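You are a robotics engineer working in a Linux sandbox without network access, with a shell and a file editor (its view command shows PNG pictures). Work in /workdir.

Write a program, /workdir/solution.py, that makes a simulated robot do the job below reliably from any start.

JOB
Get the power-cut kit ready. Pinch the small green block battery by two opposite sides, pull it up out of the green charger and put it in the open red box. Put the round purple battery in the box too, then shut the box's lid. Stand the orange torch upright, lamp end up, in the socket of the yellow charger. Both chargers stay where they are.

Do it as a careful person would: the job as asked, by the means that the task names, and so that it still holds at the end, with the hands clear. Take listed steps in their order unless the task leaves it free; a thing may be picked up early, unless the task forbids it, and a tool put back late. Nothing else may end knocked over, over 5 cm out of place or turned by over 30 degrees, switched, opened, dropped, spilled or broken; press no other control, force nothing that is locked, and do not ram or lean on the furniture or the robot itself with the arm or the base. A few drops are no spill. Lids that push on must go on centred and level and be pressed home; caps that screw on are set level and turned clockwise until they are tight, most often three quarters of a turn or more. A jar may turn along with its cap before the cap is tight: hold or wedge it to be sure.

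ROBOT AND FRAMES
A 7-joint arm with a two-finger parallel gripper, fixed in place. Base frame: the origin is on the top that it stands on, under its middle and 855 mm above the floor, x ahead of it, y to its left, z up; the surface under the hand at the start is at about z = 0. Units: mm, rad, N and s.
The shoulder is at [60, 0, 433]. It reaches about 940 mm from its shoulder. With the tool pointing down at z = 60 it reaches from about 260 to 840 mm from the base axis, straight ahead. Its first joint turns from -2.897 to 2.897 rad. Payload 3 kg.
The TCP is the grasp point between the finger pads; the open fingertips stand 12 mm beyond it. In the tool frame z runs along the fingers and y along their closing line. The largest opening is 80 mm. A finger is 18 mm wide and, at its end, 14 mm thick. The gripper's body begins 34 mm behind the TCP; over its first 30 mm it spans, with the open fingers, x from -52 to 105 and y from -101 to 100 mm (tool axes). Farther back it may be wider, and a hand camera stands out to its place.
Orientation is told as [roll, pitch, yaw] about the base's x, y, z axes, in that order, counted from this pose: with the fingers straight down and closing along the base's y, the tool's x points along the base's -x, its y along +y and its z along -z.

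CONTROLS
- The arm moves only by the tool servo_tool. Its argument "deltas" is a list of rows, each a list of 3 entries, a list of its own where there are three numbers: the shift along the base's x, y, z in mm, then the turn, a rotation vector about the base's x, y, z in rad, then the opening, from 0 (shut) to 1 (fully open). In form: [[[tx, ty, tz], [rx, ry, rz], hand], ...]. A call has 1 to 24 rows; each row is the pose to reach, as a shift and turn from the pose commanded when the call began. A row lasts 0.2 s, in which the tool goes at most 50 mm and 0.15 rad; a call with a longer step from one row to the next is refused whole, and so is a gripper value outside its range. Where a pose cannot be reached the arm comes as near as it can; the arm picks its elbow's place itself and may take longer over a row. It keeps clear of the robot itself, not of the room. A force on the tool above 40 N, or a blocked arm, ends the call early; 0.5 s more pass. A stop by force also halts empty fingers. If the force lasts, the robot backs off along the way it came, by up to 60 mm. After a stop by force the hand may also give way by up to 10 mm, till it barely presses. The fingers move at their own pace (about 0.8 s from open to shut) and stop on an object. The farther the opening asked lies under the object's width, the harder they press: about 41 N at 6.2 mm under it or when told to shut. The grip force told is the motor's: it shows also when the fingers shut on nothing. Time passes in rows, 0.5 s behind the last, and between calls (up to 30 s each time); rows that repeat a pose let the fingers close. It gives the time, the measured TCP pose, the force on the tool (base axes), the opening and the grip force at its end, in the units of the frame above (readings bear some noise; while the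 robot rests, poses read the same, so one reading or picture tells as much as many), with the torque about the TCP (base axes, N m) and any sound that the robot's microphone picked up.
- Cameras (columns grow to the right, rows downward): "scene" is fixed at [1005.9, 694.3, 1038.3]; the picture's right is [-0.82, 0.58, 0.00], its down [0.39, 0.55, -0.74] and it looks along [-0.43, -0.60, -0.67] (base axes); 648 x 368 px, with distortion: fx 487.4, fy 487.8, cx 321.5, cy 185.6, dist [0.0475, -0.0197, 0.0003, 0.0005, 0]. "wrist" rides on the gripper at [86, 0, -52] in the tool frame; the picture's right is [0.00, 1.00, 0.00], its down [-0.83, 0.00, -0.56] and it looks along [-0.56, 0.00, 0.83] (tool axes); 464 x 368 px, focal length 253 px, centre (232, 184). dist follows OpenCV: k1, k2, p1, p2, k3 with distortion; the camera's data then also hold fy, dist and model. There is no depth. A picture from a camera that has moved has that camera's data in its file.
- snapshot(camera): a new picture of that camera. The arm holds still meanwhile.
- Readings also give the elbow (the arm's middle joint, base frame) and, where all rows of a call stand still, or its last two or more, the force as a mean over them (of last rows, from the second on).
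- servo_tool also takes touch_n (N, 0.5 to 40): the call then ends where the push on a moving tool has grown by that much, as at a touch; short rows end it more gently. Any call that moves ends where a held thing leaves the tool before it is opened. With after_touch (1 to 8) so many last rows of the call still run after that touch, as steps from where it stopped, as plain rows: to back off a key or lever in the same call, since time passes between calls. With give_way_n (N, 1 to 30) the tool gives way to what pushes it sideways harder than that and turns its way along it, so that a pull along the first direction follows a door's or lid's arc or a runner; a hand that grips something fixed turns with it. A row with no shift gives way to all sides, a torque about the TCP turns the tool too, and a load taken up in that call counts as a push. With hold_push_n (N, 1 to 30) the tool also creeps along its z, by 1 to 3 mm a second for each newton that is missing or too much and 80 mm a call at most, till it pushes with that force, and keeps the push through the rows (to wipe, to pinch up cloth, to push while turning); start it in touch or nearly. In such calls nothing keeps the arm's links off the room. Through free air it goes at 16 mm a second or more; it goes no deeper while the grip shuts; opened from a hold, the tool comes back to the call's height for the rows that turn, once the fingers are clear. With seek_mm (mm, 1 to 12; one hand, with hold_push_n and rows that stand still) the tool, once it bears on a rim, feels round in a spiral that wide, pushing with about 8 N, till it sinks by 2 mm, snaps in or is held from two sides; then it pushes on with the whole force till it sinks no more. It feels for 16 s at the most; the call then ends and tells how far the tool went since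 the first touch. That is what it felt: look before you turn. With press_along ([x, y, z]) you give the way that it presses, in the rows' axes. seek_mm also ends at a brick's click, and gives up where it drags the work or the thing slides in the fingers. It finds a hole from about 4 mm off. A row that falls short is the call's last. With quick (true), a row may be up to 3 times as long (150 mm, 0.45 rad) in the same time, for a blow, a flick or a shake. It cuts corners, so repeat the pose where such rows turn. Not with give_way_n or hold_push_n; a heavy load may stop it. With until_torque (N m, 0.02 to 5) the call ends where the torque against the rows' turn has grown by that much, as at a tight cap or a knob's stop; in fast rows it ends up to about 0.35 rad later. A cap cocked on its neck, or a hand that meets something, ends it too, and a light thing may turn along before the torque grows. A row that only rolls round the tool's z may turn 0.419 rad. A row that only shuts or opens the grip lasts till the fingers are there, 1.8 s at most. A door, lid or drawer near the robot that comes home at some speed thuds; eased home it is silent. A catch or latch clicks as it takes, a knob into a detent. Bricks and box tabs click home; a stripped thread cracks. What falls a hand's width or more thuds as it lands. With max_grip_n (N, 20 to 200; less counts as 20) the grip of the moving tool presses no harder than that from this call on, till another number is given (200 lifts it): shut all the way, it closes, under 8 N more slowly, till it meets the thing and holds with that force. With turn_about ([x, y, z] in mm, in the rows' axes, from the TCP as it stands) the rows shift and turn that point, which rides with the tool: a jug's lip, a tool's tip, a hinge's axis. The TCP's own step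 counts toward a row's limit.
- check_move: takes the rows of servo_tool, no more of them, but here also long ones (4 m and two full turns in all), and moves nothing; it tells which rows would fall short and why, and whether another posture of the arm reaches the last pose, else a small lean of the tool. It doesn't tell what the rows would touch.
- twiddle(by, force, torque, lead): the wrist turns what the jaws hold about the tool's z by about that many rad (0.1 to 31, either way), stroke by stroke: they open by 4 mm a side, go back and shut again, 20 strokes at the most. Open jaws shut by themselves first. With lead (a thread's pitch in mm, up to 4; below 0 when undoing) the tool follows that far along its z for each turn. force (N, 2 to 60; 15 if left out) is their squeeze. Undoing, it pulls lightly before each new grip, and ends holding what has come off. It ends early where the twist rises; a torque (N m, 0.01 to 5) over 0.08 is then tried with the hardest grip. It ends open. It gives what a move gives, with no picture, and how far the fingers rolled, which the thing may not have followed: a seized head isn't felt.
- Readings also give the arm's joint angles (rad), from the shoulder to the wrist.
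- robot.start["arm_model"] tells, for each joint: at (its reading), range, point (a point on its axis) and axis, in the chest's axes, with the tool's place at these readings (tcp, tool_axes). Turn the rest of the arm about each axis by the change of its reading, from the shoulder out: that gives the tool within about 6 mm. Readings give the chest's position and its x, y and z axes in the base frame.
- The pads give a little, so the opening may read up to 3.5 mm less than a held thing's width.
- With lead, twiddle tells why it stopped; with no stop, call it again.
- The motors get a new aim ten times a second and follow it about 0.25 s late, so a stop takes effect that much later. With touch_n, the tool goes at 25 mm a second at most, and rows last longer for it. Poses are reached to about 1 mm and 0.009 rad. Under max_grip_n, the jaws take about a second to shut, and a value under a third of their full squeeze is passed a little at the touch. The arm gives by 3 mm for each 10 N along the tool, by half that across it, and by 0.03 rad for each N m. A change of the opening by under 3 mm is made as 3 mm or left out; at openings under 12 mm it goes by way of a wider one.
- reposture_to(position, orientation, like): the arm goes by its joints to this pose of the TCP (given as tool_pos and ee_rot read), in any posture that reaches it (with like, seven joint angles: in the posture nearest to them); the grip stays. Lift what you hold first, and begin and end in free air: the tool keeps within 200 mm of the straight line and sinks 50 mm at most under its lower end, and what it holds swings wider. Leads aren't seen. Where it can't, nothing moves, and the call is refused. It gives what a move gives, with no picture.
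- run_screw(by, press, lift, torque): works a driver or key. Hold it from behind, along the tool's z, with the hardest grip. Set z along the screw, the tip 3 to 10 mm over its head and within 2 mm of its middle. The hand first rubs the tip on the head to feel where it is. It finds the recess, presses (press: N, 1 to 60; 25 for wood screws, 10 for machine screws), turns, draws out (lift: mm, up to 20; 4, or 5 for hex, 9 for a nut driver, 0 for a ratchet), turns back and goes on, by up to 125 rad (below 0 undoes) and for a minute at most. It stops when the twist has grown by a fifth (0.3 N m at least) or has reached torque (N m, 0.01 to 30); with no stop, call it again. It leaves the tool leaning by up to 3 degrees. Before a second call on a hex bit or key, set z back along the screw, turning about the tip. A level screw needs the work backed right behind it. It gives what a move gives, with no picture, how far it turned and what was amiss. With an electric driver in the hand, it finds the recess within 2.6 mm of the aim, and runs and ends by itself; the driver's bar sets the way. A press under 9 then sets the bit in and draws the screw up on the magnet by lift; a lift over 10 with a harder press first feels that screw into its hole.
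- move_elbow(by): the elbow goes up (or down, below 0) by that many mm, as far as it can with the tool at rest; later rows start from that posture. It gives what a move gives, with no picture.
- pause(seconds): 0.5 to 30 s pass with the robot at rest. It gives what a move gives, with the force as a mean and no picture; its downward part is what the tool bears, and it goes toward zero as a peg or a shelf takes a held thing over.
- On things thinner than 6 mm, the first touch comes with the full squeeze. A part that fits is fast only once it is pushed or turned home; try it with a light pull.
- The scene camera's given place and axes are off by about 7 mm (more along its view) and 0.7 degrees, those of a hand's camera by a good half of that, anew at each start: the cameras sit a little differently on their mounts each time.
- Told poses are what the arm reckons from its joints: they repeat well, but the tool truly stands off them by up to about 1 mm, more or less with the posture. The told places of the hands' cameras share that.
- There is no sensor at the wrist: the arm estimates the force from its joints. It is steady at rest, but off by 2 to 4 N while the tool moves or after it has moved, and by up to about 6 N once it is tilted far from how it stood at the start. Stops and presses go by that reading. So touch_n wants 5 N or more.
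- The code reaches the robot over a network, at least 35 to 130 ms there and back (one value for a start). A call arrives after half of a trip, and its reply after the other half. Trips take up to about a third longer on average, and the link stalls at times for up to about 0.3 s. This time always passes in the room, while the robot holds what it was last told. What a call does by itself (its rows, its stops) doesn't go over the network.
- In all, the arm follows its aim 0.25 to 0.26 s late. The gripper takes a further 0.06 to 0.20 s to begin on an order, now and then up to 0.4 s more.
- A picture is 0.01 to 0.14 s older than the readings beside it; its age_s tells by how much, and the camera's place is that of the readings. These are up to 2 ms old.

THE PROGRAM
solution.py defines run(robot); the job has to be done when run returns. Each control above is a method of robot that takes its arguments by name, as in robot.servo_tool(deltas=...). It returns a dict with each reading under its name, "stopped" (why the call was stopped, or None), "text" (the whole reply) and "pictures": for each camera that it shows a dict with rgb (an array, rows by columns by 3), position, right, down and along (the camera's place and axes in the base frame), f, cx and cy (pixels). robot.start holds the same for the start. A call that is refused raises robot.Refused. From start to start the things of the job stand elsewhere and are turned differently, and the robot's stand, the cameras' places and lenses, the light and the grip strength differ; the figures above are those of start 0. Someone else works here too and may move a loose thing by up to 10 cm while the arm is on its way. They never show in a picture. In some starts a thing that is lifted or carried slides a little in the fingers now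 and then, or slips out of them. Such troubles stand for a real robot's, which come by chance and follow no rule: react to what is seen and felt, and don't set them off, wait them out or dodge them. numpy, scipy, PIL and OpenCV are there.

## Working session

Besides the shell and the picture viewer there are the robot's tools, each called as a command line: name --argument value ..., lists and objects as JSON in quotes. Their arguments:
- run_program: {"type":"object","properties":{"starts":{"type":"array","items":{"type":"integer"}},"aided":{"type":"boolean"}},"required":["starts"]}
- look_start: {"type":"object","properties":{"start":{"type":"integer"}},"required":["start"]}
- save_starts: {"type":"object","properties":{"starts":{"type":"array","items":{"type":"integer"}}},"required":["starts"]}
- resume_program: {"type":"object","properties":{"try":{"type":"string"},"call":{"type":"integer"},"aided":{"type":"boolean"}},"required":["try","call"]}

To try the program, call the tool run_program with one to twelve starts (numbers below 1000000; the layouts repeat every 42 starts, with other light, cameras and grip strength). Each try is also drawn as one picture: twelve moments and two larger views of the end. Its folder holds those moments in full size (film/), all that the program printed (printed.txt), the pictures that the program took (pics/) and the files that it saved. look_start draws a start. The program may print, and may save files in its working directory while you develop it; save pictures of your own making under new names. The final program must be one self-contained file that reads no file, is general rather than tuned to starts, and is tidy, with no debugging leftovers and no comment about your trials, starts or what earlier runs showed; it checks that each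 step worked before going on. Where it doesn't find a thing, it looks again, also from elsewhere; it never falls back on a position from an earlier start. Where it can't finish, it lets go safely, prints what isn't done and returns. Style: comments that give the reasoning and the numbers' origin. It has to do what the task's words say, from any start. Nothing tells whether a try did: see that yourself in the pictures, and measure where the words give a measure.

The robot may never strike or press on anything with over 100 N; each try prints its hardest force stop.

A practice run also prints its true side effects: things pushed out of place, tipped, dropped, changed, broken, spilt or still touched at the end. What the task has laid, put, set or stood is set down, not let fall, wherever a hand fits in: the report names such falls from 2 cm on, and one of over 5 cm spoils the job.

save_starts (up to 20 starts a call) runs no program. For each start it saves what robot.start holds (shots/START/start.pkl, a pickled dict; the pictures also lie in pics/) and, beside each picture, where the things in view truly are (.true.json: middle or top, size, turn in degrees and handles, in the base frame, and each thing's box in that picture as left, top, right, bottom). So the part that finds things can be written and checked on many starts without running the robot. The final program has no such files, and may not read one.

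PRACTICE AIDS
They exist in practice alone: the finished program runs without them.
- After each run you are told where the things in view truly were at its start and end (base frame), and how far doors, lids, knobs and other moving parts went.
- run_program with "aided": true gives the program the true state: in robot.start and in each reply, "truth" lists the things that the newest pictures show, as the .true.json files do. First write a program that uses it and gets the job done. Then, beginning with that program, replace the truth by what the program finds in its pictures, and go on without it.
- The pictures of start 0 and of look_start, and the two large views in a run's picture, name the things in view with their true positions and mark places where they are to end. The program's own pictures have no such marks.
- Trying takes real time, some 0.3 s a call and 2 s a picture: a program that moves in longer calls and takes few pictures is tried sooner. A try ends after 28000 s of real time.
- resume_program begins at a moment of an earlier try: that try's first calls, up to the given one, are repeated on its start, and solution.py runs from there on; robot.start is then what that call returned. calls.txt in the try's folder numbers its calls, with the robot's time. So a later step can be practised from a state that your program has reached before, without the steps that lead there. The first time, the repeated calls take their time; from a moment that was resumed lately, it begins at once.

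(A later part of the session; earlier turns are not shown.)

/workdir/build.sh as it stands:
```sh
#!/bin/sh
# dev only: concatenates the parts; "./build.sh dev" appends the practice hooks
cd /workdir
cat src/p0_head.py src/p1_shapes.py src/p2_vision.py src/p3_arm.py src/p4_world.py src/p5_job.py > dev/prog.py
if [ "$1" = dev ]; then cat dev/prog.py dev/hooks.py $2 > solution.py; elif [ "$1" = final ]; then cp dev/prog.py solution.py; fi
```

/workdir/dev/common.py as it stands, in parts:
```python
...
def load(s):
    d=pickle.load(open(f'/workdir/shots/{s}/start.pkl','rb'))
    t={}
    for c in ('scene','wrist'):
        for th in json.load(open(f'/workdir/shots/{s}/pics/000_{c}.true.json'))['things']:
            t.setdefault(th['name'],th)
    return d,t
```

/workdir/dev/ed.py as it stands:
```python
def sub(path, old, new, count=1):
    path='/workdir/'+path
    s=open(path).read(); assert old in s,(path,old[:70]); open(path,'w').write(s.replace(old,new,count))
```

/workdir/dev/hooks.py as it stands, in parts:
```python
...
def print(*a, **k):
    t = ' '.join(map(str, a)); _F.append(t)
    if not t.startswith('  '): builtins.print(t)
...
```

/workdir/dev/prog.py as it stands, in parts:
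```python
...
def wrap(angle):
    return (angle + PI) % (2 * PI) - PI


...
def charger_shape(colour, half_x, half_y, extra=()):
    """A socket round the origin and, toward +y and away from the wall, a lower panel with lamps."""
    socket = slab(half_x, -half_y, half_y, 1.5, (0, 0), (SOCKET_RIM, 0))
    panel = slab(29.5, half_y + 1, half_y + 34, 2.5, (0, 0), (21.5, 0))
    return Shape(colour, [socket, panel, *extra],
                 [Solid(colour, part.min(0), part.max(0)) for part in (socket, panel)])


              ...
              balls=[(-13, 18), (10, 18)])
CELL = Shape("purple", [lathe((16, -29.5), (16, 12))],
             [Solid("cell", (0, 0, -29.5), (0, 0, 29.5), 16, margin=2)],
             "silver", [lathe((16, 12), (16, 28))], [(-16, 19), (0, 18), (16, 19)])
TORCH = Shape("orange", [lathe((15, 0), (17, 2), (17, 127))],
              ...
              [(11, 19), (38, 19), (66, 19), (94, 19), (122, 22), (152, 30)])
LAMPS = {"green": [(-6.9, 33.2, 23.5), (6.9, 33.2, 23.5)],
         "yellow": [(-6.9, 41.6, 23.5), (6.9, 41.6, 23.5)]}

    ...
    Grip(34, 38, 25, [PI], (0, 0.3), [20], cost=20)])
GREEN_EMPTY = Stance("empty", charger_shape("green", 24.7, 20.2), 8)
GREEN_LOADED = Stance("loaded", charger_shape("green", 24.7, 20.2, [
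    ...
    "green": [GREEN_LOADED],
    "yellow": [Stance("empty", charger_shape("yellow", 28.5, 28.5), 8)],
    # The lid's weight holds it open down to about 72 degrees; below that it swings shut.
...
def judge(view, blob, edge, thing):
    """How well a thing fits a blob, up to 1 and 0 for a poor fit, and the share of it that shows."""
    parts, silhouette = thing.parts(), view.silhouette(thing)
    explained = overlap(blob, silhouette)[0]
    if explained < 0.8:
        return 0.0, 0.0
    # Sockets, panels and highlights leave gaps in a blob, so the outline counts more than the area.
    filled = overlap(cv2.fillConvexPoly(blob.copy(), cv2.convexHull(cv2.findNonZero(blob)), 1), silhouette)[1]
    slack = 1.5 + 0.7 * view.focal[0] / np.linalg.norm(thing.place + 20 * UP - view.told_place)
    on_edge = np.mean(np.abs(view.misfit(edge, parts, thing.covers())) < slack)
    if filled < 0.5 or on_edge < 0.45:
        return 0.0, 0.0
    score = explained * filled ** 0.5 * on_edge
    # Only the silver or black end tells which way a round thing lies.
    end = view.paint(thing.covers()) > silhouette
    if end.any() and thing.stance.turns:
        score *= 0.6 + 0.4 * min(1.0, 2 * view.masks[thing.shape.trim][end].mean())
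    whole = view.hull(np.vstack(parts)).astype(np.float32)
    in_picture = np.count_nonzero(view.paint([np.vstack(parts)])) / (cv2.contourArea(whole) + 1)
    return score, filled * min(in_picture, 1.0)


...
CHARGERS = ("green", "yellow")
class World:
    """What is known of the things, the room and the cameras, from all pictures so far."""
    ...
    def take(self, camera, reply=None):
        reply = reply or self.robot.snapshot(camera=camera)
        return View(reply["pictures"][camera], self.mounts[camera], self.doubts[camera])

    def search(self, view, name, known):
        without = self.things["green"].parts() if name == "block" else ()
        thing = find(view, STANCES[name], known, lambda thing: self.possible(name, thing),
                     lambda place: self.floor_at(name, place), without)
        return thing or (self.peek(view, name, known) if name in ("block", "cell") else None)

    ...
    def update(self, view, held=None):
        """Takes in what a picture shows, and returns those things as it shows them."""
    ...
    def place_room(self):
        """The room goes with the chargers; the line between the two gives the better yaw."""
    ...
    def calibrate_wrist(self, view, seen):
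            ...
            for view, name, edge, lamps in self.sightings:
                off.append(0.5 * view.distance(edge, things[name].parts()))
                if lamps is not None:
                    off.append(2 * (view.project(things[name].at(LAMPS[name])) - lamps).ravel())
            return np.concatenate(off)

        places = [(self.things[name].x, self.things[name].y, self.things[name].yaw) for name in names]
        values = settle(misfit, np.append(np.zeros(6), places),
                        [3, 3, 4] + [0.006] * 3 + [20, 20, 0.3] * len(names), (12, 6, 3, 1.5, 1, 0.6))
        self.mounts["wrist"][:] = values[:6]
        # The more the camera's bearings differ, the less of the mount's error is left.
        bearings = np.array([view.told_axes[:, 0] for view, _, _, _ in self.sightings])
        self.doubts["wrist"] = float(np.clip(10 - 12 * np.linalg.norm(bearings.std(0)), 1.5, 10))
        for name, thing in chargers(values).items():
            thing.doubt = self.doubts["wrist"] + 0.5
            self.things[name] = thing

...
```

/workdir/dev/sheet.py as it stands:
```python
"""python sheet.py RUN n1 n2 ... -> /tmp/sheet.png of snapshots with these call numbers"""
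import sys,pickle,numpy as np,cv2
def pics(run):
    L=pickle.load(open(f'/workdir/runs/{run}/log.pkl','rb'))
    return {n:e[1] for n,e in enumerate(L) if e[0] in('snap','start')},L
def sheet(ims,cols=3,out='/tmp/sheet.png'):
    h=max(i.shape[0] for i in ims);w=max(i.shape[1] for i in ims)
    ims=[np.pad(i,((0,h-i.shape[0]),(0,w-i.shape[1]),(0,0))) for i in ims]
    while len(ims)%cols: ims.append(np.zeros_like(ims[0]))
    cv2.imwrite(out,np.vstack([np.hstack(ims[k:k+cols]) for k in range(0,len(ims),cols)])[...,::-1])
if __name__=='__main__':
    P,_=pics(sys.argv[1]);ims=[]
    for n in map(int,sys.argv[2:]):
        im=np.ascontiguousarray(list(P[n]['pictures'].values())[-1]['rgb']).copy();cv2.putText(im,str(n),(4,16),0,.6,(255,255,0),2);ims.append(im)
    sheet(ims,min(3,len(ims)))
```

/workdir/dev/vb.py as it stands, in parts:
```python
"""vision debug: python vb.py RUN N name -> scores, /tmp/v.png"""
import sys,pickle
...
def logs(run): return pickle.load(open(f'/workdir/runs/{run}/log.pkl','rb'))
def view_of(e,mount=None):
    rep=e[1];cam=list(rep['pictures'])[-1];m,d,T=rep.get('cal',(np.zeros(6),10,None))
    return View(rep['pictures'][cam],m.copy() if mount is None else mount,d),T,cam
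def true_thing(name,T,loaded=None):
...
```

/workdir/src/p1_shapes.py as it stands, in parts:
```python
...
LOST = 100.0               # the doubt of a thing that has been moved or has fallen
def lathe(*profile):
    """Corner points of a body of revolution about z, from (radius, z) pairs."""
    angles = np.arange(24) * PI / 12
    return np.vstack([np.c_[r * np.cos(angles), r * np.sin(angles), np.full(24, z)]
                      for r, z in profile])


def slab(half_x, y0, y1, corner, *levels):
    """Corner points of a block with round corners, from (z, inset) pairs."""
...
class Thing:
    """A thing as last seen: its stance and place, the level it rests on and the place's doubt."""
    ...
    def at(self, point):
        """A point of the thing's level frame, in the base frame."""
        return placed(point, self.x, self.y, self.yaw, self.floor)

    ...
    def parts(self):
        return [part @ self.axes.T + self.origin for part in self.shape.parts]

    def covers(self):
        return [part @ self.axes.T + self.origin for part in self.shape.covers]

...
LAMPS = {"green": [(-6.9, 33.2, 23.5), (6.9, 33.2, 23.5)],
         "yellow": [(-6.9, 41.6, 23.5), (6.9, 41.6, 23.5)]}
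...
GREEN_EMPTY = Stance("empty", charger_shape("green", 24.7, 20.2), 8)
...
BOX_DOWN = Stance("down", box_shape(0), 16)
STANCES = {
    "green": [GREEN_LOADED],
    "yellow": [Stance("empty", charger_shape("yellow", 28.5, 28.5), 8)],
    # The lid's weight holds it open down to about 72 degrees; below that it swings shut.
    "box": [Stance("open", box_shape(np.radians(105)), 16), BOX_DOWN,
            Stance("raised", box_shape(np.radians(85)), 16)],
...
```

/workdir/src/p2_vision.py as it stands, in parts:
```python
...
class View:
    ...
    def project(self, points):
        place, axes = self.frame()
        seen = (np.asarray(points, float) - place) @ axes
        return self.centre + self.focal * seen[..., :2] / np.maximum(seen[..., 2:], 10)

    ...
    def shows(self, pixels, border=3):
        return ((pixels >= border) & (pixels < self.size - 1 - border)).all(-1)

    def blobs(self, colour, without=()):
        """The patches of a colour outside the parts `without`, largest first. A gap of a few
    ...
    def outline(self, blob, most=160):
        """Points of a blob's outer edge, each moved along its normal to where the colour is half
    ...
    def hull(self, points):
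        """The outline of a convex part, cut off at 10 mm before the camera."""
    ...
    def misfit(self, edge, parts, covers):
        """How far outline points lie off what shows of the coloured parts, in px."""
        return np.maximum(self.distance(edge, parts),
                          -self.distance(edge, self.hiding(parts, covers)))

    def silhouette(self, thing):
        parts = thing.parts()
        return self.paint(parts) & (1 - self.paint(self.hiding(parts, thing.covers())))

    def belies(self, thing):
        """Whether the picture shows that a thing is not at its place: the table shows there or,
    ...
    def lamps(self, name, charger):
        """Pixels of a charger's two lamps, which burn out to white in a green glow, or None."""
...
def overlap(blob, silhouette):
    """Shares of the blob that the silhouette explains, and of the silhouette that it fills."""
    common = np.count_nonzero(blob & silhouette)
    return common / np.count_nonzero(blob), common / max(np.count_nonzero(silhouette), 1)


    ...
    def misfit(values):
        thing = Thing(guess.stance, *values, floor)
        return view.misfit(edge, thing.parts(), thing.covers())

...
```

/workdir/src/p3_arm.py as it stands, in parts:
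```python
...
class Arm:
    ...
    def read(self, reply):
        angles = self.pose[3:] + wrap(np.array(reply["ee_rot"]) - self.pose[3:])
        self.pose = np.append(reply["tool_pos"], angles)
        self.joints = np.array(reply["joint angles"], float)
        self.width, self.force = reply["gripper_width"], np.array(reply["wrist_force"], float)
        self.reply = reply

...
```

```bash
cd /workdir/dev; cat > ev.py <<'E'
"""carry events: for each hold, the calls with time, pose, width and true offset of the thing below the TCP"""
from vb import *
TN={'torch':'orange torch','cell':'torch battery','block':'charged spare battery'}
for run in sys.argv[1:]:
    L=logs(run);hold=None;line=''
    for n,e in enumerate(L[1:],1):
        r=e[1];w=r['gripper_width'];p=np.array(r['tool_pos'])
        if e[0]=='servo':
            h=e[2].get('deltas',[[0,0,None]])[-1][2]
            if hold is None and h==0 and w>10: hold=(r['clock'],p,w);line=f'{run[4:]} [{n}] w{w:.0f}:';continue
            if hold and (h or w<hold[2]/2):
                ev='OUT' if not h else 'rel'
                line+=f' {ev}@{r["clock"]-hold[0]:.1f}s d{np.linalg.norm(p-hold[1]):.0f} z{p[2]-hold[1][2]:.0f}'
                if 'OUT' in line or '!' in line: print(line)
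                hold=None
        elif hold and 'wrist' in r['pictures']:
            name='torch' if 50<hold[2]<54 else 'cell' if hold[2]>29 else 'block'
            t=[t for t in r.get('truth',[]) if t['name']==TN[name]]
            if t:
                off=p[2]-t[0]['centre'][2];o0={'torch':hold[1][2]-86,'block':hold[1][2]-(37.5 if hold[1][2]>45 else 24.5),'cell':hold[1][2]-16}[name]
                line+=f' ({r["clock"]-hold[0]:.1f}s d{np.linalg.norm(p-hold[1]):.0f} sunk{off-o0:.0f}{"!" if off-o0>6 else ""} tilt{t[0].get("tilt")})'
E
python ev.py 011_start{0,1,7,8} 012_start{1,3,4,6,9,10,11,13} | cut -c1-260; python sheet.py 012_start1 123 128 133 138 165 168 2>&1 | tail -1; sed -n 141,162p ../runs/012_start1/trace.txt | grep -v scene | cut -c1-120
```

```text
KeyError: 123
   [125] wrist: 
   [126] t188 [737   1 194] [ 0.   -0.4  -0.13] q[ 0.1  0.6 -0.1  2.  -0.   0.1  0.2] w50.8 F[-0.  3. -2.]  
   [127] t191 [ 790 -169  213] [ 0.01 -0.4  -0.78] q[ 0.1  0.8 -0.4  1.6  0.   0.4  0.6] w50.8 F[ 0.  3. -2.]  
      TRUE torch now [ 787. -157.  118.] tilt 9 (was [684. 172. 111.])
      TRUE yellow now [ 794. -189.   13.] tilt 0 (was [ 790. -170.   13.])
        load sunk 0.0 axis [ 0.241 -0.244  0.939] centre [ 774.4 -153.   151.5] true (787.0, -157.0, 118.0, 0, 9)
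   [129] wrist: 
the torch in its charger: the yellow charger stands elsewhere than planned
   [130] t194 [ 803 -158  213] [ 0.   -0.75 -0.79] q[ 0.4  1.  -0.7  1.7 -0.   0.1  1. ] w50.8 F[ 0.  0. -1.]  
      TRUE torch now [ 814. -160.  118.] tilt 5 (was [ 787. -157.  118.])
      TRUE yellow now [ 813. -203.   13.] tilt 0 (was [ 794. -189.   13.])
        load sunk 0.0 axis [0.001 0.001 1.   ] centre [ 803.3 -157.8  147.4] true (814.0, -160.0, 118.0, 0, 5)
   [132] wrist: 
the torch in its charger: the yellow charger stands elsewhere than planned
   [133] t198 [ 816 -204  212] [ 0.   -0.75 -1.04] q[ 0.4  1.1 -0.8  1.5  0.   0.3  1.1] w50.8 F[-0. -1. -1.]  
      TRUE torch now [ 816. -193.  118.] tilt 12 (was [ 814. -160.  118.])
      TRUE yellow now [ 819. -222.   13.] tilt 0 (was [ 813. -203.   13.])
        load sunk -1.7 axis [ 0.016 -0.123  0.992] centre [ 816.  -195.7  148.9] true (816.0, -193.0, 118.0, 0, 12)
   [135] wrist: Traceback (most recent call last):
  File "/workdir/dev/ev.py", line 7, in <module>
    r=e[1];w=r['gripper_width'];p=np.array(r['tool_pos'])
             ~^^^^^^^^^^^^^^^^^
KeyError: 'gripper_width'
```

```bash
cd /workdir/dev; python - <<'E'
s=open('ev.py').read()
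s=s.replace("r=e[1];w=r['gripper_width'];p=np.array(r['tool_pos'])","r=e[1]\n        if e[0]=='servo': w=r['gripper_width'];p=np.array(r['tool_pos']);clock=r['clock']")
s=s.replace("""({r["clock"]-hold[0]:.1f}s d""","""({clock-hold[0]:.1f}s d""")
open('ev.py','w').write(s)
E
python ev.py 011_start{0,1,7,8} 012_start{1,3,4,6,9,10,11,13} | cut -c1-260; python sheet.py 012_start1 125 129 132 135 2>&1 | tail -1; python - <<'E'
import cv2,numpy as np,sys
sys.path.insert(0,'.')
from sheet import *
ims=[]
for run,ns in(('012_start1',(129,132,135)),('012_start3',None)):
    P,L=pics(run)
    if ns is None:
        k=next(n for n,e in enumerate(L) if e[0]=='servo' and 'left the tool' in (e[1]['stopped'] or ''));ns=[n for n in P if n>k and 'wrist' in P[n]['pictures']][:3];print(ns)
    ims+=[np.ascontiguousarray(P[n]['pictures']['wrist']['rgb']) for n in ns]
sheet(ims)
E
```

```text
start0 [113] w52: (1.7s d25 sunk24! tilt0) rel@5.9s d24 z24
start1 [48] w59: (1.6s d25 sunk-0 tilt0) OUT@7.1s d237 z83
start1 [122] w52: (1.6s d25 sunk-0 tilt0) (8.6s d363 sunk30! tilt9) (12.0s d356 sunk29! tilt5) (15.3s d404 sunk29! tilt12) (62.3s d205 sunk26! tilt19) rel@67.2s d198 z25
start1 [188] w51: (1.6s d25 sunk65! tilt86) (12.9s d191 sunk128! tilt1) rel@18.6s d170 z128
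start3 [54] w31: (1.6s d25 sunk0 tilt1) OUT@8.0s d132 z52
start4 [66] w31: (1.7s d25 sunk0 tilt3) OUT@5.7s d54 z44
start4 [137] w52: (1.7s d25 sunk25! tilt0) rel@6.2s d25 z25
start6 [35] w26: OUT@1.9s d48 z48
start6 [68] w32: OUT@2.2s d28 z28
start10 [113] w52: (1.6s d25 sunk12! tilt1) rel@7.6s d12 z12
start10 [132] w51: (1.7s d25 sunk0 tilt0) OUT@5.0s d80 z61
start10 [153] w52: (1.6s d24 sunk17! tilt1) rel@7.2s d17 z17
start10 [174] w52: (1.5s d25 sunk-0 tilt0) (5.4s d94 sunk0 tilt0) OUT@10.9s d185 z44
start10 [197] w52: (1.6s d24 sunk21! tilt0) rel@7.4s d21 z21
start10 [216] w52: (1.6s d25 sunk22! tilt1) rel@7.3s d22 z22
start13 [60] w31: (1.6s d24 sunk-0 tilt1) OUT@5.4s d65 z37
[61, 64, 67]
```

View /tmp/sheet.png

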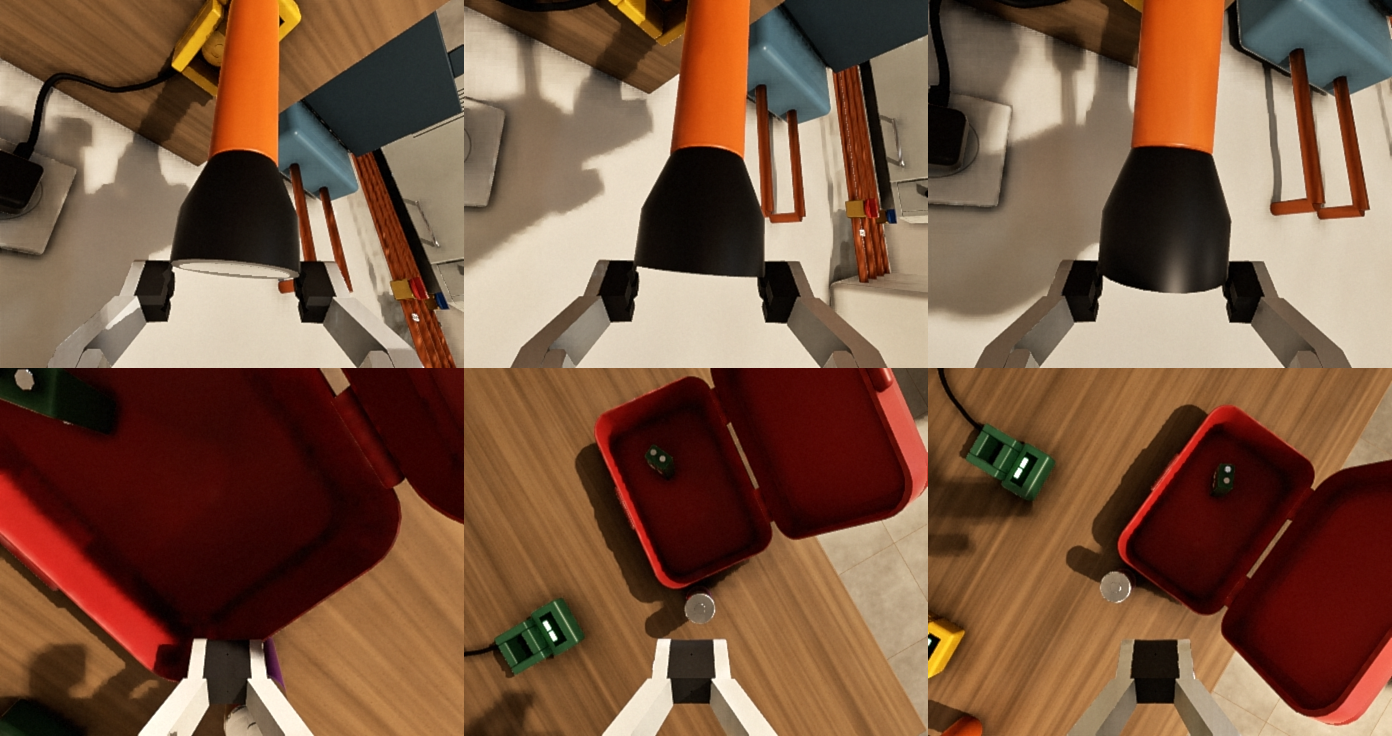

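```bash
cd /workdir
cd dev; cat > t_dims3.py <<'E'
from vb import *
from scipy.optimize import least_squares
from scipy.sparse import lil_matrix
runs=sys.argv[1:]
data=[]
for ri,run in enumerate(runs):
    L=logs(run);cnt={}
    for n,e in enumerate(L):
        if e[0]!='snap' or 'cal' not in e[1] or 'wrist' not in e[1]['pictures']: continue
        v,T,cam=view_of(e);names={t['name']:t for t in e[1]['truth']}
        for name,tn in(('torch','orange torch'),('yellow','torch charger cradle'),('green','battery charger'),('cell','torch battery'),('box','lunch box')):
            if tn not in names or name not in T or cnt.get(name,0)>7: continue
            th=true_thing(name,T)
            if abs(th.floor)>6 or (name=='torch' and names[tn]['tilt']>1): continue
            if name=='box':
                if 'second lunch box lid' not in names or names['second lunch box lid']['centre'][2]<100: continue
            sil=v.silhouette(th);bl=[b for b in v.blobs(th.shape.colour) if overlap(b,sil)[0]>.8 and overlap(b,sil)[1]>.55]
            if not bl or sil.sum()<500: continue
            edge=v.outline(bl[0],50);lam=v.lamps(name,th) if name in LAMPS else None
            data.append((ri,v,name,th,edge,lam,n));cnt[name]=cnt.get(name,0)+1
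print(len(data),[sum(d[2]==k for d in data) for k in('torch','yellow','green','cell','box')])
N=dict(r=17,neck=127,rc=16,zc=12,gx=24.7,gy=20.2,gz=34,yx=28.5,yy=28.5,yz=34,px=29.5,py=34,pz=21.5,ly=13,lz=23.5,lx=6.9,bg=0,by=0)
def shapes(p):
    def ch(x,y,z): return [slab(x,-y,y,1.5,(0,0),(z,0)),slab(p['px'],y+1,y+p['py'],2.5,(0,0),(p['pz'],0))]
    return {'torch':([lathe((p['r']-2,0),(p['r'],2),(p['r'],p['neck']))],[lathe((p['r'],p['neck']),(26,151),(26,172))]),
            'cell':([lathe((p['rc'],-29.5),(p['rc'],p['zc']))],[lathe((p['rc'],p['zc']),(p['rc'],28))]),
            'green':(ch(p['gx'],p['gy'],p['gz']),[]),'yellow':(ch(p['yx'],p['yy'],p['yz']),[])}
K=len(N)
def res(x,sizes=None):
    p=dict(zip(N,x));S=shapes(p);out=[];M=x[K:].reshape(-1,7)
    for ri,v,name,th,edge,lam,n in data:
        v.mount=M[ri,:6]*[1,1,1,.01,.01,.01]
        if name in S: parts,cov=[[q@th.axes.T+th.origin for q in s] for s in S[name]];parts+=th.parts()[2:]
        else: parts,cov=th.parts(),[]
        o=v.misfit(edge,parts,cov)-M[ri,6]-{'green':p['bg'],'yellow':p['by']}.get(name,0)
        if lam is not None:
            y=p[name[0]+'y']*0+{'green':20.2,'yellow':28.5}[name]+p['ly']
            o=np.r_[o,2*(v.project(th.at([(-p['lx'],y,p['lz']),(p['lx'],y,p['lz'])]))-lam).ravel()]
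        out.append(o)
    if sizes is not None: sizes+=[len(o) for o in out]
    out.append((M/[3,3,4,.6,.6,.6,.3]).ravel()*2);out.append((x[:K]-list(N.values()))*.5)
    return np.concatenate(out)
x0=np.r_[list(N.values()),np.zeros(7*len(runs))];sz=[];r0=res(x0,sz)
J=lil_matrix((len(r0),len(x0)),dtype=int);i=0
for d,s in zip(data,sz): J[i:i+s,:K]=1;J[i:i+s,K+7*d[0]:K+7*d[0]+7]=1;i+=s
for k in range(7*len(runs)): J[i+k,K+k]=1
for k in range(K): J[i+7*len(runs)+k,k]=1
r=least_squares(res,x0,loss='cauchy',f_scale=.8,max_nfev=25,jac_sparsity=J)
print({k:round(float(v),2) for k,v in zip(N,r.x)})
for ri,run in enumerate(runs):
    m=r.x[K:].reshape(-1,7)[ri];print(run,m,m[:6]-[e[1]['cal'][0] for e in logs(run) if 'cal' in e[1] and 'wrist' in e[1]['pictures']][-1]*[1,1,1,100,100,100])
pickle.dump({run:r.x[K:].reshape(-1,7)[ri] for ri,run in enumerate(runs)},open('mounts.pkl','wb'))
E
time python t_dims3.py 011_start{0,7,8} 012_start{1,3,4,6,9,10,11,13} 2>&1 | grep -v Warn
```

```text
408 [72, 82, 88, 78, 88]
{'r': 16.86, 'neck': 127.18, 'rc': 16.47, 'zc': 12.68, 'gx': 24.55, 'gy': 19.49, 'gz': 34.31, 'yx': 28.62, 'yy': 29.23, 'yz': 34.46, 'px': 29.79, 'py': 34.29, 'pz': 21.41, 'ly': 13.19, 'lz': 23.38, 'lx': 6.94, 'bg': -0.49, 'by': -0.62}
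011_start0 [ 1.07  0.17  0.86 -0.43  0.56 -0.71  0.06] [-0.65 -1.63  3.31 -0.21  0.43 -0.68]
011_start7 [ 1.18  1.31  1.91 -0.62  0.97  0.26 -0.12] [-2.12 -0.5   1.2  -0.22  0.73  0.46]
011_start8 [-1.28 -0.58  1.83  0.17 -0.88 -0.11 -0.3 ] [ 2.04  2.    1.48  0.52 -0.91  0.18]
012_start1 [-1.2  -0.31 -3.41  0.06 -0.2  -0.53 -0.5 ] [-0.23  0.12  1.66 -0.14  0.01  0.13]
012_start3 [ 0.59 -1.7  -2.39  1.18  0.37 -0.39 -0.13] [-1.45  1.79  1.63  0.73  0.42  0.  ]
012_start4 [ 0.28 -0.22  1.71 -0.06  0.04 -0.11 -0.27] [ 0.14  0.9  -0.37  0.02 -0.17  0.43]
012_start6 [ 1.21 -0.31  2.12  0.58  1.49  0.07  0.04] [-1.11  0.61 -0.87  0.72  0.83 -0.18]
012_start9 [-0.41 -0.74  0.25  1.06  0.35 -0.28 -0.19] [-0.06  0.15  1.29  0.27 -0.01  0.05]
012_start10 [ 0.35 -0.24  0.82 -0.07  0.47 -0.61  0.03] [ 1.03 -0.84 -0.69  0.04 -0.24 -0.53]
012_start11 [ 1.9   0.57  1.75 -0.21  1.6   0.26  0.11] [-3.12 -2.91 -3.98 -0.93  1.33  0.83]
012_start13 [ 0.52 -1.04  0.69  1.45  0.08 -0.4   0.07] [ 1.1   2.52 -0.3   1.1  -0.14 -0.11]
real	0m57.505s
user	0m59.472s
sys	0m1.269s
```

```bash
cd /workdir; cat > /tmp/e.py <<'E'
import sys; sys.path.insert(0,'/workdir/dev')
from ed import sub
S,V,A,W,J=['src/%s.py'%n for n in('p1_shapes','p2_vision','p3_arm','p4_world','p5_job')]
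sub(S,'lathe((16, -29.5), (16, 12))','lathe((16.4, -29.5), (16.4, 12.6))')
sub(S,'lathe((16, 12), (16, 28))','lathe((16.4, 12.6), (16.4, 28))')
sub(S,'"green", 24.7, 20.2','"green", 24.2, 19.2',2)
sub(S,'"yellow", 28.5, 28.5','"yellow", 28.2, 28.7')
sub(S,'slab(29.5, half_y + 1, half_y + 34, 2.5, (0, 0), (21.5, 0))','slab(29.4, half_y + 1, half_y + 34.3, 2.5, (0, 0), (21.2, 0))')
sub(S,'33.2, 23.5','33.4, 23.4',2);sub(S,'41.6, 23.5','41.7, 23.4',2)
sub(W,'[3, 3, 4] + [0.006] * 3','[1.5, 1.5, 2.5] + [0.008] * 3')
sub(V,'    if explained < 0.8:','    if explained < 0.8 or len(edge) < 8:')
E
python /tmp/e.py; ./build.sh; cd dev; cat > t_cal.py <<'E'
"""replays the survey; mount error as displacement of points 120 and 250 mm ahead"""
from vb import *
import prog as P
M=pickle.load(open('mounts.pkl','rb'));E=[]
for run in [r for r in M if r>='012']:
    L=logs(run);w=World(None);views=0
    for cam in('scene','wrist'): w.update(w.take(cam,L[0][1]))
    for e in L[1:]:
        if e[0]!='snap': continue
        cam=list(e[1]['pictures'])[-1];w.update(w.take(cam,e[1]));T=e[1]['cal'][2];views+=cam=='wrist'
        if views==6: break
    d=w.mounts['wrist']-M[run][:6]*[1,1,1,.01,.01,.01]
    er=[np.linalg.norm(d[:3]+np.cross(d[3:],[0,0,z])) for z in(120,250)]
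    ce=[np.hypot(w.things[n].x-T[n][0],w.things[n].y-T[n][1]) for n in CHARGERS];E.append(er+ce)
    print(run,d*[1,1,1,100,100,100],np.array(er+ce),len(w.sightings),sum(s[3] is not None for s in w.sightings),w.doubts['wrist'])
print(np.mean(E,0))
E
python t_cal.py
```

```text
012_start1 [ 0.23  0.05 -1.32  0.19 -0.01 -0.14] [1.35 1.41 0.65 0.49] 10 7 1.5
012_start3 [ 1.03 -1.04 -1.2  -0.43 -0.27 -0.05] [1.48 1.25 0.3  0.73] 9 6 1.5
012_start4 [-0.16 -0.66  0.82  0.08  0.17 -0.52] [1.11 1.21 1.46 1.93] 7 6 1.5
012_start6 [ 0.71 -0.73  1.39 -0.74 -0.7   0.1 ] [1.41 2.08 1.75 2.59] 5 4 1.5
012_start9 [ 0.15  0.35 -0.93 -0.09 -0.02 -0.08] [1.05 1.1  1.37 2.12] 9 8 1.5
012_start10 [-1.01  0.65  1.04 -0.15  0.21  0.64] [1.53 1.54 1.45 1.39] 6 3 1.5
012_start11 [ 3.01  2.86  4.17  0.92 -1.29 -0.86] [4.75 4.21 0.74 1.94] 10 8 1.5
012_start13 [-0.99 -2.08  0.62 -0.94  0.12  0.04] [1.43 0.97 1.41 1.86] 7 5 1.5
[1.76 1.72 1.14 1.63]
```

```bash
cd /workdir/dev; cat > t_bench.py <<'E'
"""stateless benchmark of World.search on logged pictures: python t_bench.py RUNS"""
from vb import *
import collections,os
TN={'torch':'orange torch','cell':'torch battery','block':'charged spare battery','box':'lunch box','yellow':'torch charger cradle','green':'battery charger'}
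def truth_things(T,tr,w):
    out={}
    for name in('box','yellow','green','torch','cell','block'):
        if name not in T: continue
        th=true_thing(name,T);t=T[name]
        if name=='box':
            lid=tr.get('second lunch box lid') or w.get('lid');w['lid']=lid
            if lid and lid['centre'][2]<85: th=Thing(BOX_DOWN,th.x,th.y,th.yaw)
        if name=='torch' and t[4]>45: th=None
        if name=='cell' and abs(th.floor-13.5)<1.2: th=Thing(STANCES['cell'][1],th.x,th.y,0)
        if th and name in('torch','cell','block') and not(min(abs(th.floor-f) for f in(0,4.5,13))<1.3): th=None
        if th and name=='block' and th.floor>10: th=None
        if th: out[name]=th
    return out
C=collections.Counter();step=int(os.environ.get('STEP',1))
for run in sys.argv[1:]:
    L=logs(run);mem={};held=False;bad=[]
    for n,e in enumerate(L):
        if e[0]=='servo' and 'deltas' in e[2]: held=e[2]['deltas'][-1][2]==0 and e[1]['gripper_width']>10 and e[1]['gripper_width']
        if e[0]!='snap' or 'cal' not in e[1] or 'cal' not in e[1]: continue
        v,T,cam=view_of(e);tr={t['name']:t for t in e[1]['truth']};TT=truth_things(T,tr,mem)
        if cam=='scene' and n%3 or 'green' not in TT or 'yellow' not in TT: continue
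        w=World(None);w.mounts[cam]=v.mount;w.things=dict(TT);w.place_room();w.surveyed=True
        for name,th in TT.items():
            if held and name==('torch' if 50<held<54 else 'cell' if held>29 else 'block'): continue
            if name=='green' and th.stance is GREEN_EMPTY or name in('cell','block') and TT.get('box') and TT['box'].stance is BOX_DOWN: continue
            sil=v.silhouette(th);whole=np.vstack(th.parts());inpic=v.shows(v.project(whole)).all()
            plain=inpic and sil.sum()>120 and v.masks[th.shape.colour][sil>0].mean()>.6
            for mode,known in(('track',th),('fresh',Thing(STANCES[name][0],th.x+60,th.y+60,0,0,LOST))):
                f=w.search(v,name,known);C[mode,name,'plain']+=plain
                if f is None:
                    if plain: C[mode,name,'miss']+=1;bad.append(f'{n}:{name}/{mode[0]}{cam[0]} miss')
                    if mode=='track' and v.belies(th): C[mode,name,'belie']+=1;bad.append(f'{n}:{name}/{cam[0]} BELIE')
                    continue
                err=np.hypot(f.x-th.x,f.y-th.y);dy=abs(wrap((f.yaw-th.yaw)*(2 if name in('cell','block') else 1)))/(2 if name in('cell','block') else 1)
                if f.stance.name!=th.stance.name or err>f.doubt+3 or (dy>.25 and f.doubt<9):
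                    C[mode,name,'wrong']+=1;bad.append(f'{n}:{name}/{mode[0]}{cam[0]} {f.stance.name if f.stance.name!=th.stance.name else ""} e{err:.0f} y{dy:.1f} d{f.doubt:.0f}')
    print(run,'; '.join(bad)[:int(os.environ.get('W',420))],flush=True)
for m in('track','fresh'): print(m,{n:[int(C[m,n,k]) for k in('plain','miss','wrong','belie')] for n in TN})
E
export OMP_NUM_THREADS=1 OPENBLAS_NUM_THREADS=1; (python t_bench.py 012_start{1,4,6,9} > /tmp/b1 2>&1 & python t_bench.py 012_start{10,11,13} 011_start{0,8} > /tmp/b2 2>&1; wait); cat /tmp/b1 /tmp/b2; python vb.py 012_start3 64:cell 2>&1 | tail -1
```

```text
012_start1 95:torch/fw miss; 168:yellow/w BELIE; 228:torch/ts  e16 y0.0 d11; 228:torch/fs  e39 y0.0 d11
012_start4 5:cell/w BELIE; 81:torch/tw lying e31 y0.7 d2; 81:torch/fw lying e31 y0.7 d2; 105:torch/fs  e29 y0.0 d10; 106:torch/tw  e25 y0.0 d10; 106:torch/fw  e26 y0.0 d10
012_start6 5:box/fw  e27 y3.1 d16; 24:green/tw  e9 y0.0 d4; 24:green/fw  e9 y0.0 d4; 32:cell/fw  e15 y0.0 d2; 58:cell/fw  e19 y1.3 d6; 71:cell/tw  e16 y0.0 d2; 71:cell/fw  e16 y0.0 d2; 76:cell/fw  e7 y0.0 d3; 79:cell/fw  e16 y0.0 d2; 105:cell/fw  e14 y0.0 d3; 105:block/tw  e2 y0.4 d4; 105:block/fw  e3 y1.0 d7
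012_start9 24:yellow/ts  e41 y2.3 d23; 24:yellow/fs  e41 y2.3 d23; 33:cell/tw  e18 y1.6 d8; 33:cell/fw  e18 y1.6 d8; 39:cell/tw  e18 y1.6 d6; 39:cell/fw  e18 y1.6 d6; 69:yellow/ts  e16 y0.3 d12; 69:yellow/fs  e16 y0.3 d12; 77:block/fw  e15 y0.0 d8; 96:torch/tw  e8 y0.0 d3; 96:torch/fw  e8 y0.0 d3; 129:torch/fs  e22 y0.0 d14
track {'torch': [55, 0, 4, 0], 'cell': [49, 0, 3, 1], 'block': [2, 0, 1, 0], 'box': [62, 0, 0, 0], 'yellow': [65, 0, 2, 1], 'green': [31, 0, 1, 0]}
fresh {'torch': [55, 1, 6, 0], 'cell': [49, 0, 8, 0], 'block': [2, 0, 2, 0], 'box': [62, 0, 1, 0], 'yellow': [65, 0, 2, 0], 'green': [31, 0, 1, 0]}
012_start10 28:torch/fw lying e4 y2.9 d3; 70:block/fw  e23 y1.0 d12; 90:box/fw  e1 y3.1 d3; 98:box/fw  e1 y3.1 d3; 139:yellow/w BELIE; 181:yellow/w BELIE; 252:box/fw  e1 y3.1 d3
012_start11 69:torch/fw lying e5 y3.0 d5; 72:torch/fs lying e67 y0.7 d13; 79:box/fw  e2 y3.1 d3; 85:box/fw  e1 y3.1 d3; 111:torch/fs lying e119 y0.8 d11; 117:box/fw  e2 y3.1 d3
012_start13 51:cell/fw  e41 y0.4 d11; 66:cell/fw  e28 y0.1 d2; 69:cell/fs  e26 y1.3 d14; 92:cell/fw  e19 y0.0 d3; 105:box/fw  e2 y3.1 d3
011_start0 36:green/tw  e26 y0.1 d9; 36:green/fw  e26 y0.1 d9; 43:green/tw  e9 y1.4 d4; 43:green/fw  e9 y1.4 d4; 69:cell/fs standing e18 y0.5 d12; 70:torch/tw lying e76 y1.0 d4; 70:torch/fw lying e76 y1.0 d4; 76:yellow/w BELIE; 86:block/fw  e3 y0.9 d5; 93:torch/w BELIE; 93:cell/fw  e15 y0.0 d3; 99:torch/tw  e6 y0.0 d3; 99:torch/fw  e6 y0.0 d3
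011_start8 66:yellow/fw  e13 y0.6 d4; 66:block/tw flat e117 y0.1 d3; 66:block/fw flat e117 y0.1 d3; 86:box/fw  e1 y3.1 d3; 116:box/fw  e1 y3.1 d3
track {'torch': [68, 0, 2, 1], 'cell': [53, 0, 0, 0], 'block': [2, 0, 1, 0], 'box': [69, 0, 0, 0], 'yellow': [84, 0, 0, 3], 'green': [31, 0, 2, 0]}
fresh {'torch': [68, 0, 6, 0], 'cell': [53, 0, 6, 0], 'block': [2, 0, 3, 0], 'box': [69, 0, 9, 0], 'yellow': [84, 0, 1, 0], 'green': [31, 0, 2, 0]}
ValueError: max() iterable argument is empty
```

```bash
cd /workdir/dev; cat > vs.py <<'E'
"""python vs.py RUN:N:name[:f] ... -> /tmp/v.png; cyan true, magenta found"""
import sys;args=sys.argv[1:];sys.argv=sys.argv[:1]
import io,contextlib
with contextlib.redirect_stdout(io.StringIO()): from t_bench import *
from sheet import sheet
ims=[];LL={}
for a in args:
    run,n,name,*f=a.split(':');L=LL.setdefault(run,None) or logs(run);LL[run]=L;e=L[int(n)];v,T,cam=view_of(e)
    mem={}
    for x in L[:int(n)+1]:
        for t in x[1].get('truth',[]):
            if t['name']=='second lunch box lid': mem['lid']=t
    TT=truth_things(T,{},mem);w=World(None);w.mounts[cam]=v.mount;w.things=dict(TT);w.place_room();w.surveyed=True
    th=TT.get(name) or Thing(STANCES[name][0],*T[name][:2],0)
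    g=w.search(v,name,Thing(STANCES[name][0],th.x+60,th.y+60,0,0,LOST) if f else th)
    im=v.rgb.copy();im=np.clip(255*(im/255.)**.7,0,255).astype(np.uint8);im=cv2.resize(im,None,fx=2,fy=2,interpolation=cv2.INTER_NEAREST)
    m=cv2.resize(v.masks[th.shape.colour],None,fx=2,fy=2,interpolation=cv2.INTER_NEAREST);im[m>cv2.erode(m,np.ones((3,3),np.uint8))]=255
    for t,c in((th,(0,255,255)),(g,(255,0,255))):
        for p in t.parts()+t.covers() if t else []: cv2.polylines(im,[np.round((np.clip(v.hull(p),-3e3,3e3)*2+.5)*8).astype(np.int32)],True,c,1,cv2.LINE_AA,3)
    c=v.project(np.vstack((g or th).parts()).mean(0))[::-1]*2;c=np.clip(c.astype(int),150,np.array(im.shape[:2])-150)
    im=im[c[0]-150:c[0]+150,c[1]-150:c[1]+150].copy();cv2.putText(im,a[4:],(2,14),0,.5,(255,255,0),1);ims.append(im)
sheet(ims,min(5,len(ims)),'/tmp/v.png')
E
python vs.py 012_start4:81:torch 011_start0:70:torch 012_start10:28:torch:f 012_start11:111:torch:f 012_start4:106:torch 012_start6:71:cell 012_start6:32:cell:f 012_start9:33:cell 012_start13:66:cell:f 012_start13:92:cell:f 011_start0:36:green 011_start8:66:block 012_start10:139:yellow 012_start3:62:cell:f 012_start3:70:cell:f 2>&1 | tail -3
```

```text
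    rep=e[1];cam=list(rep['pictures'])[-1];m,d,T=rep.get('cal',(np.zeros(6),10,None))
                 ~~~~~~~~~~~~~~~~~~~~~^^^^
IndexError: list index out of range
```

View /tmp/v.png

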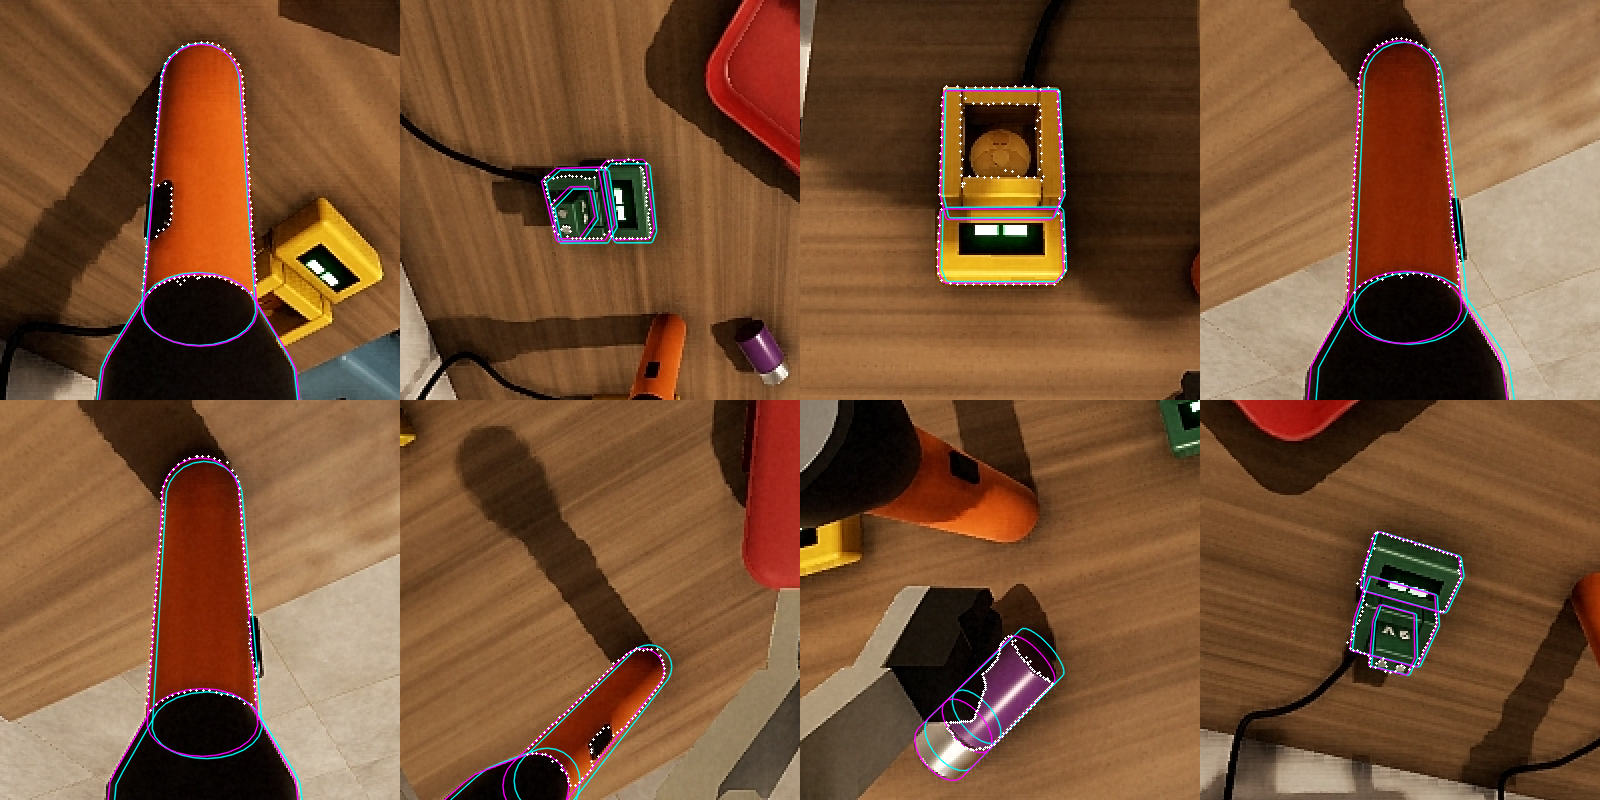

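```bash
cd /workdir/dev; rm /tmp/v.png; python vs.py 012_start4:81:torch 011_start0:70:torch 012_start10:28:torch:f 012_start11:111:torch:f 012_start4:106:torch 012_start6:71:cell 012_start6:32:cell:f 012_start9:33:cell 012_start13:66:cell:f 012_start13:92:cell:f 011_start0:36:green 011_start8:66:block 012_start10:139:yellow 012_start3:63:cell:f 012_start3:67:cell:f 2>&1 | tail -3; sed -n '/slipped/,$p' ../runs/012_start3/trace.txt | grep -c cell\(
```

```text
17
```

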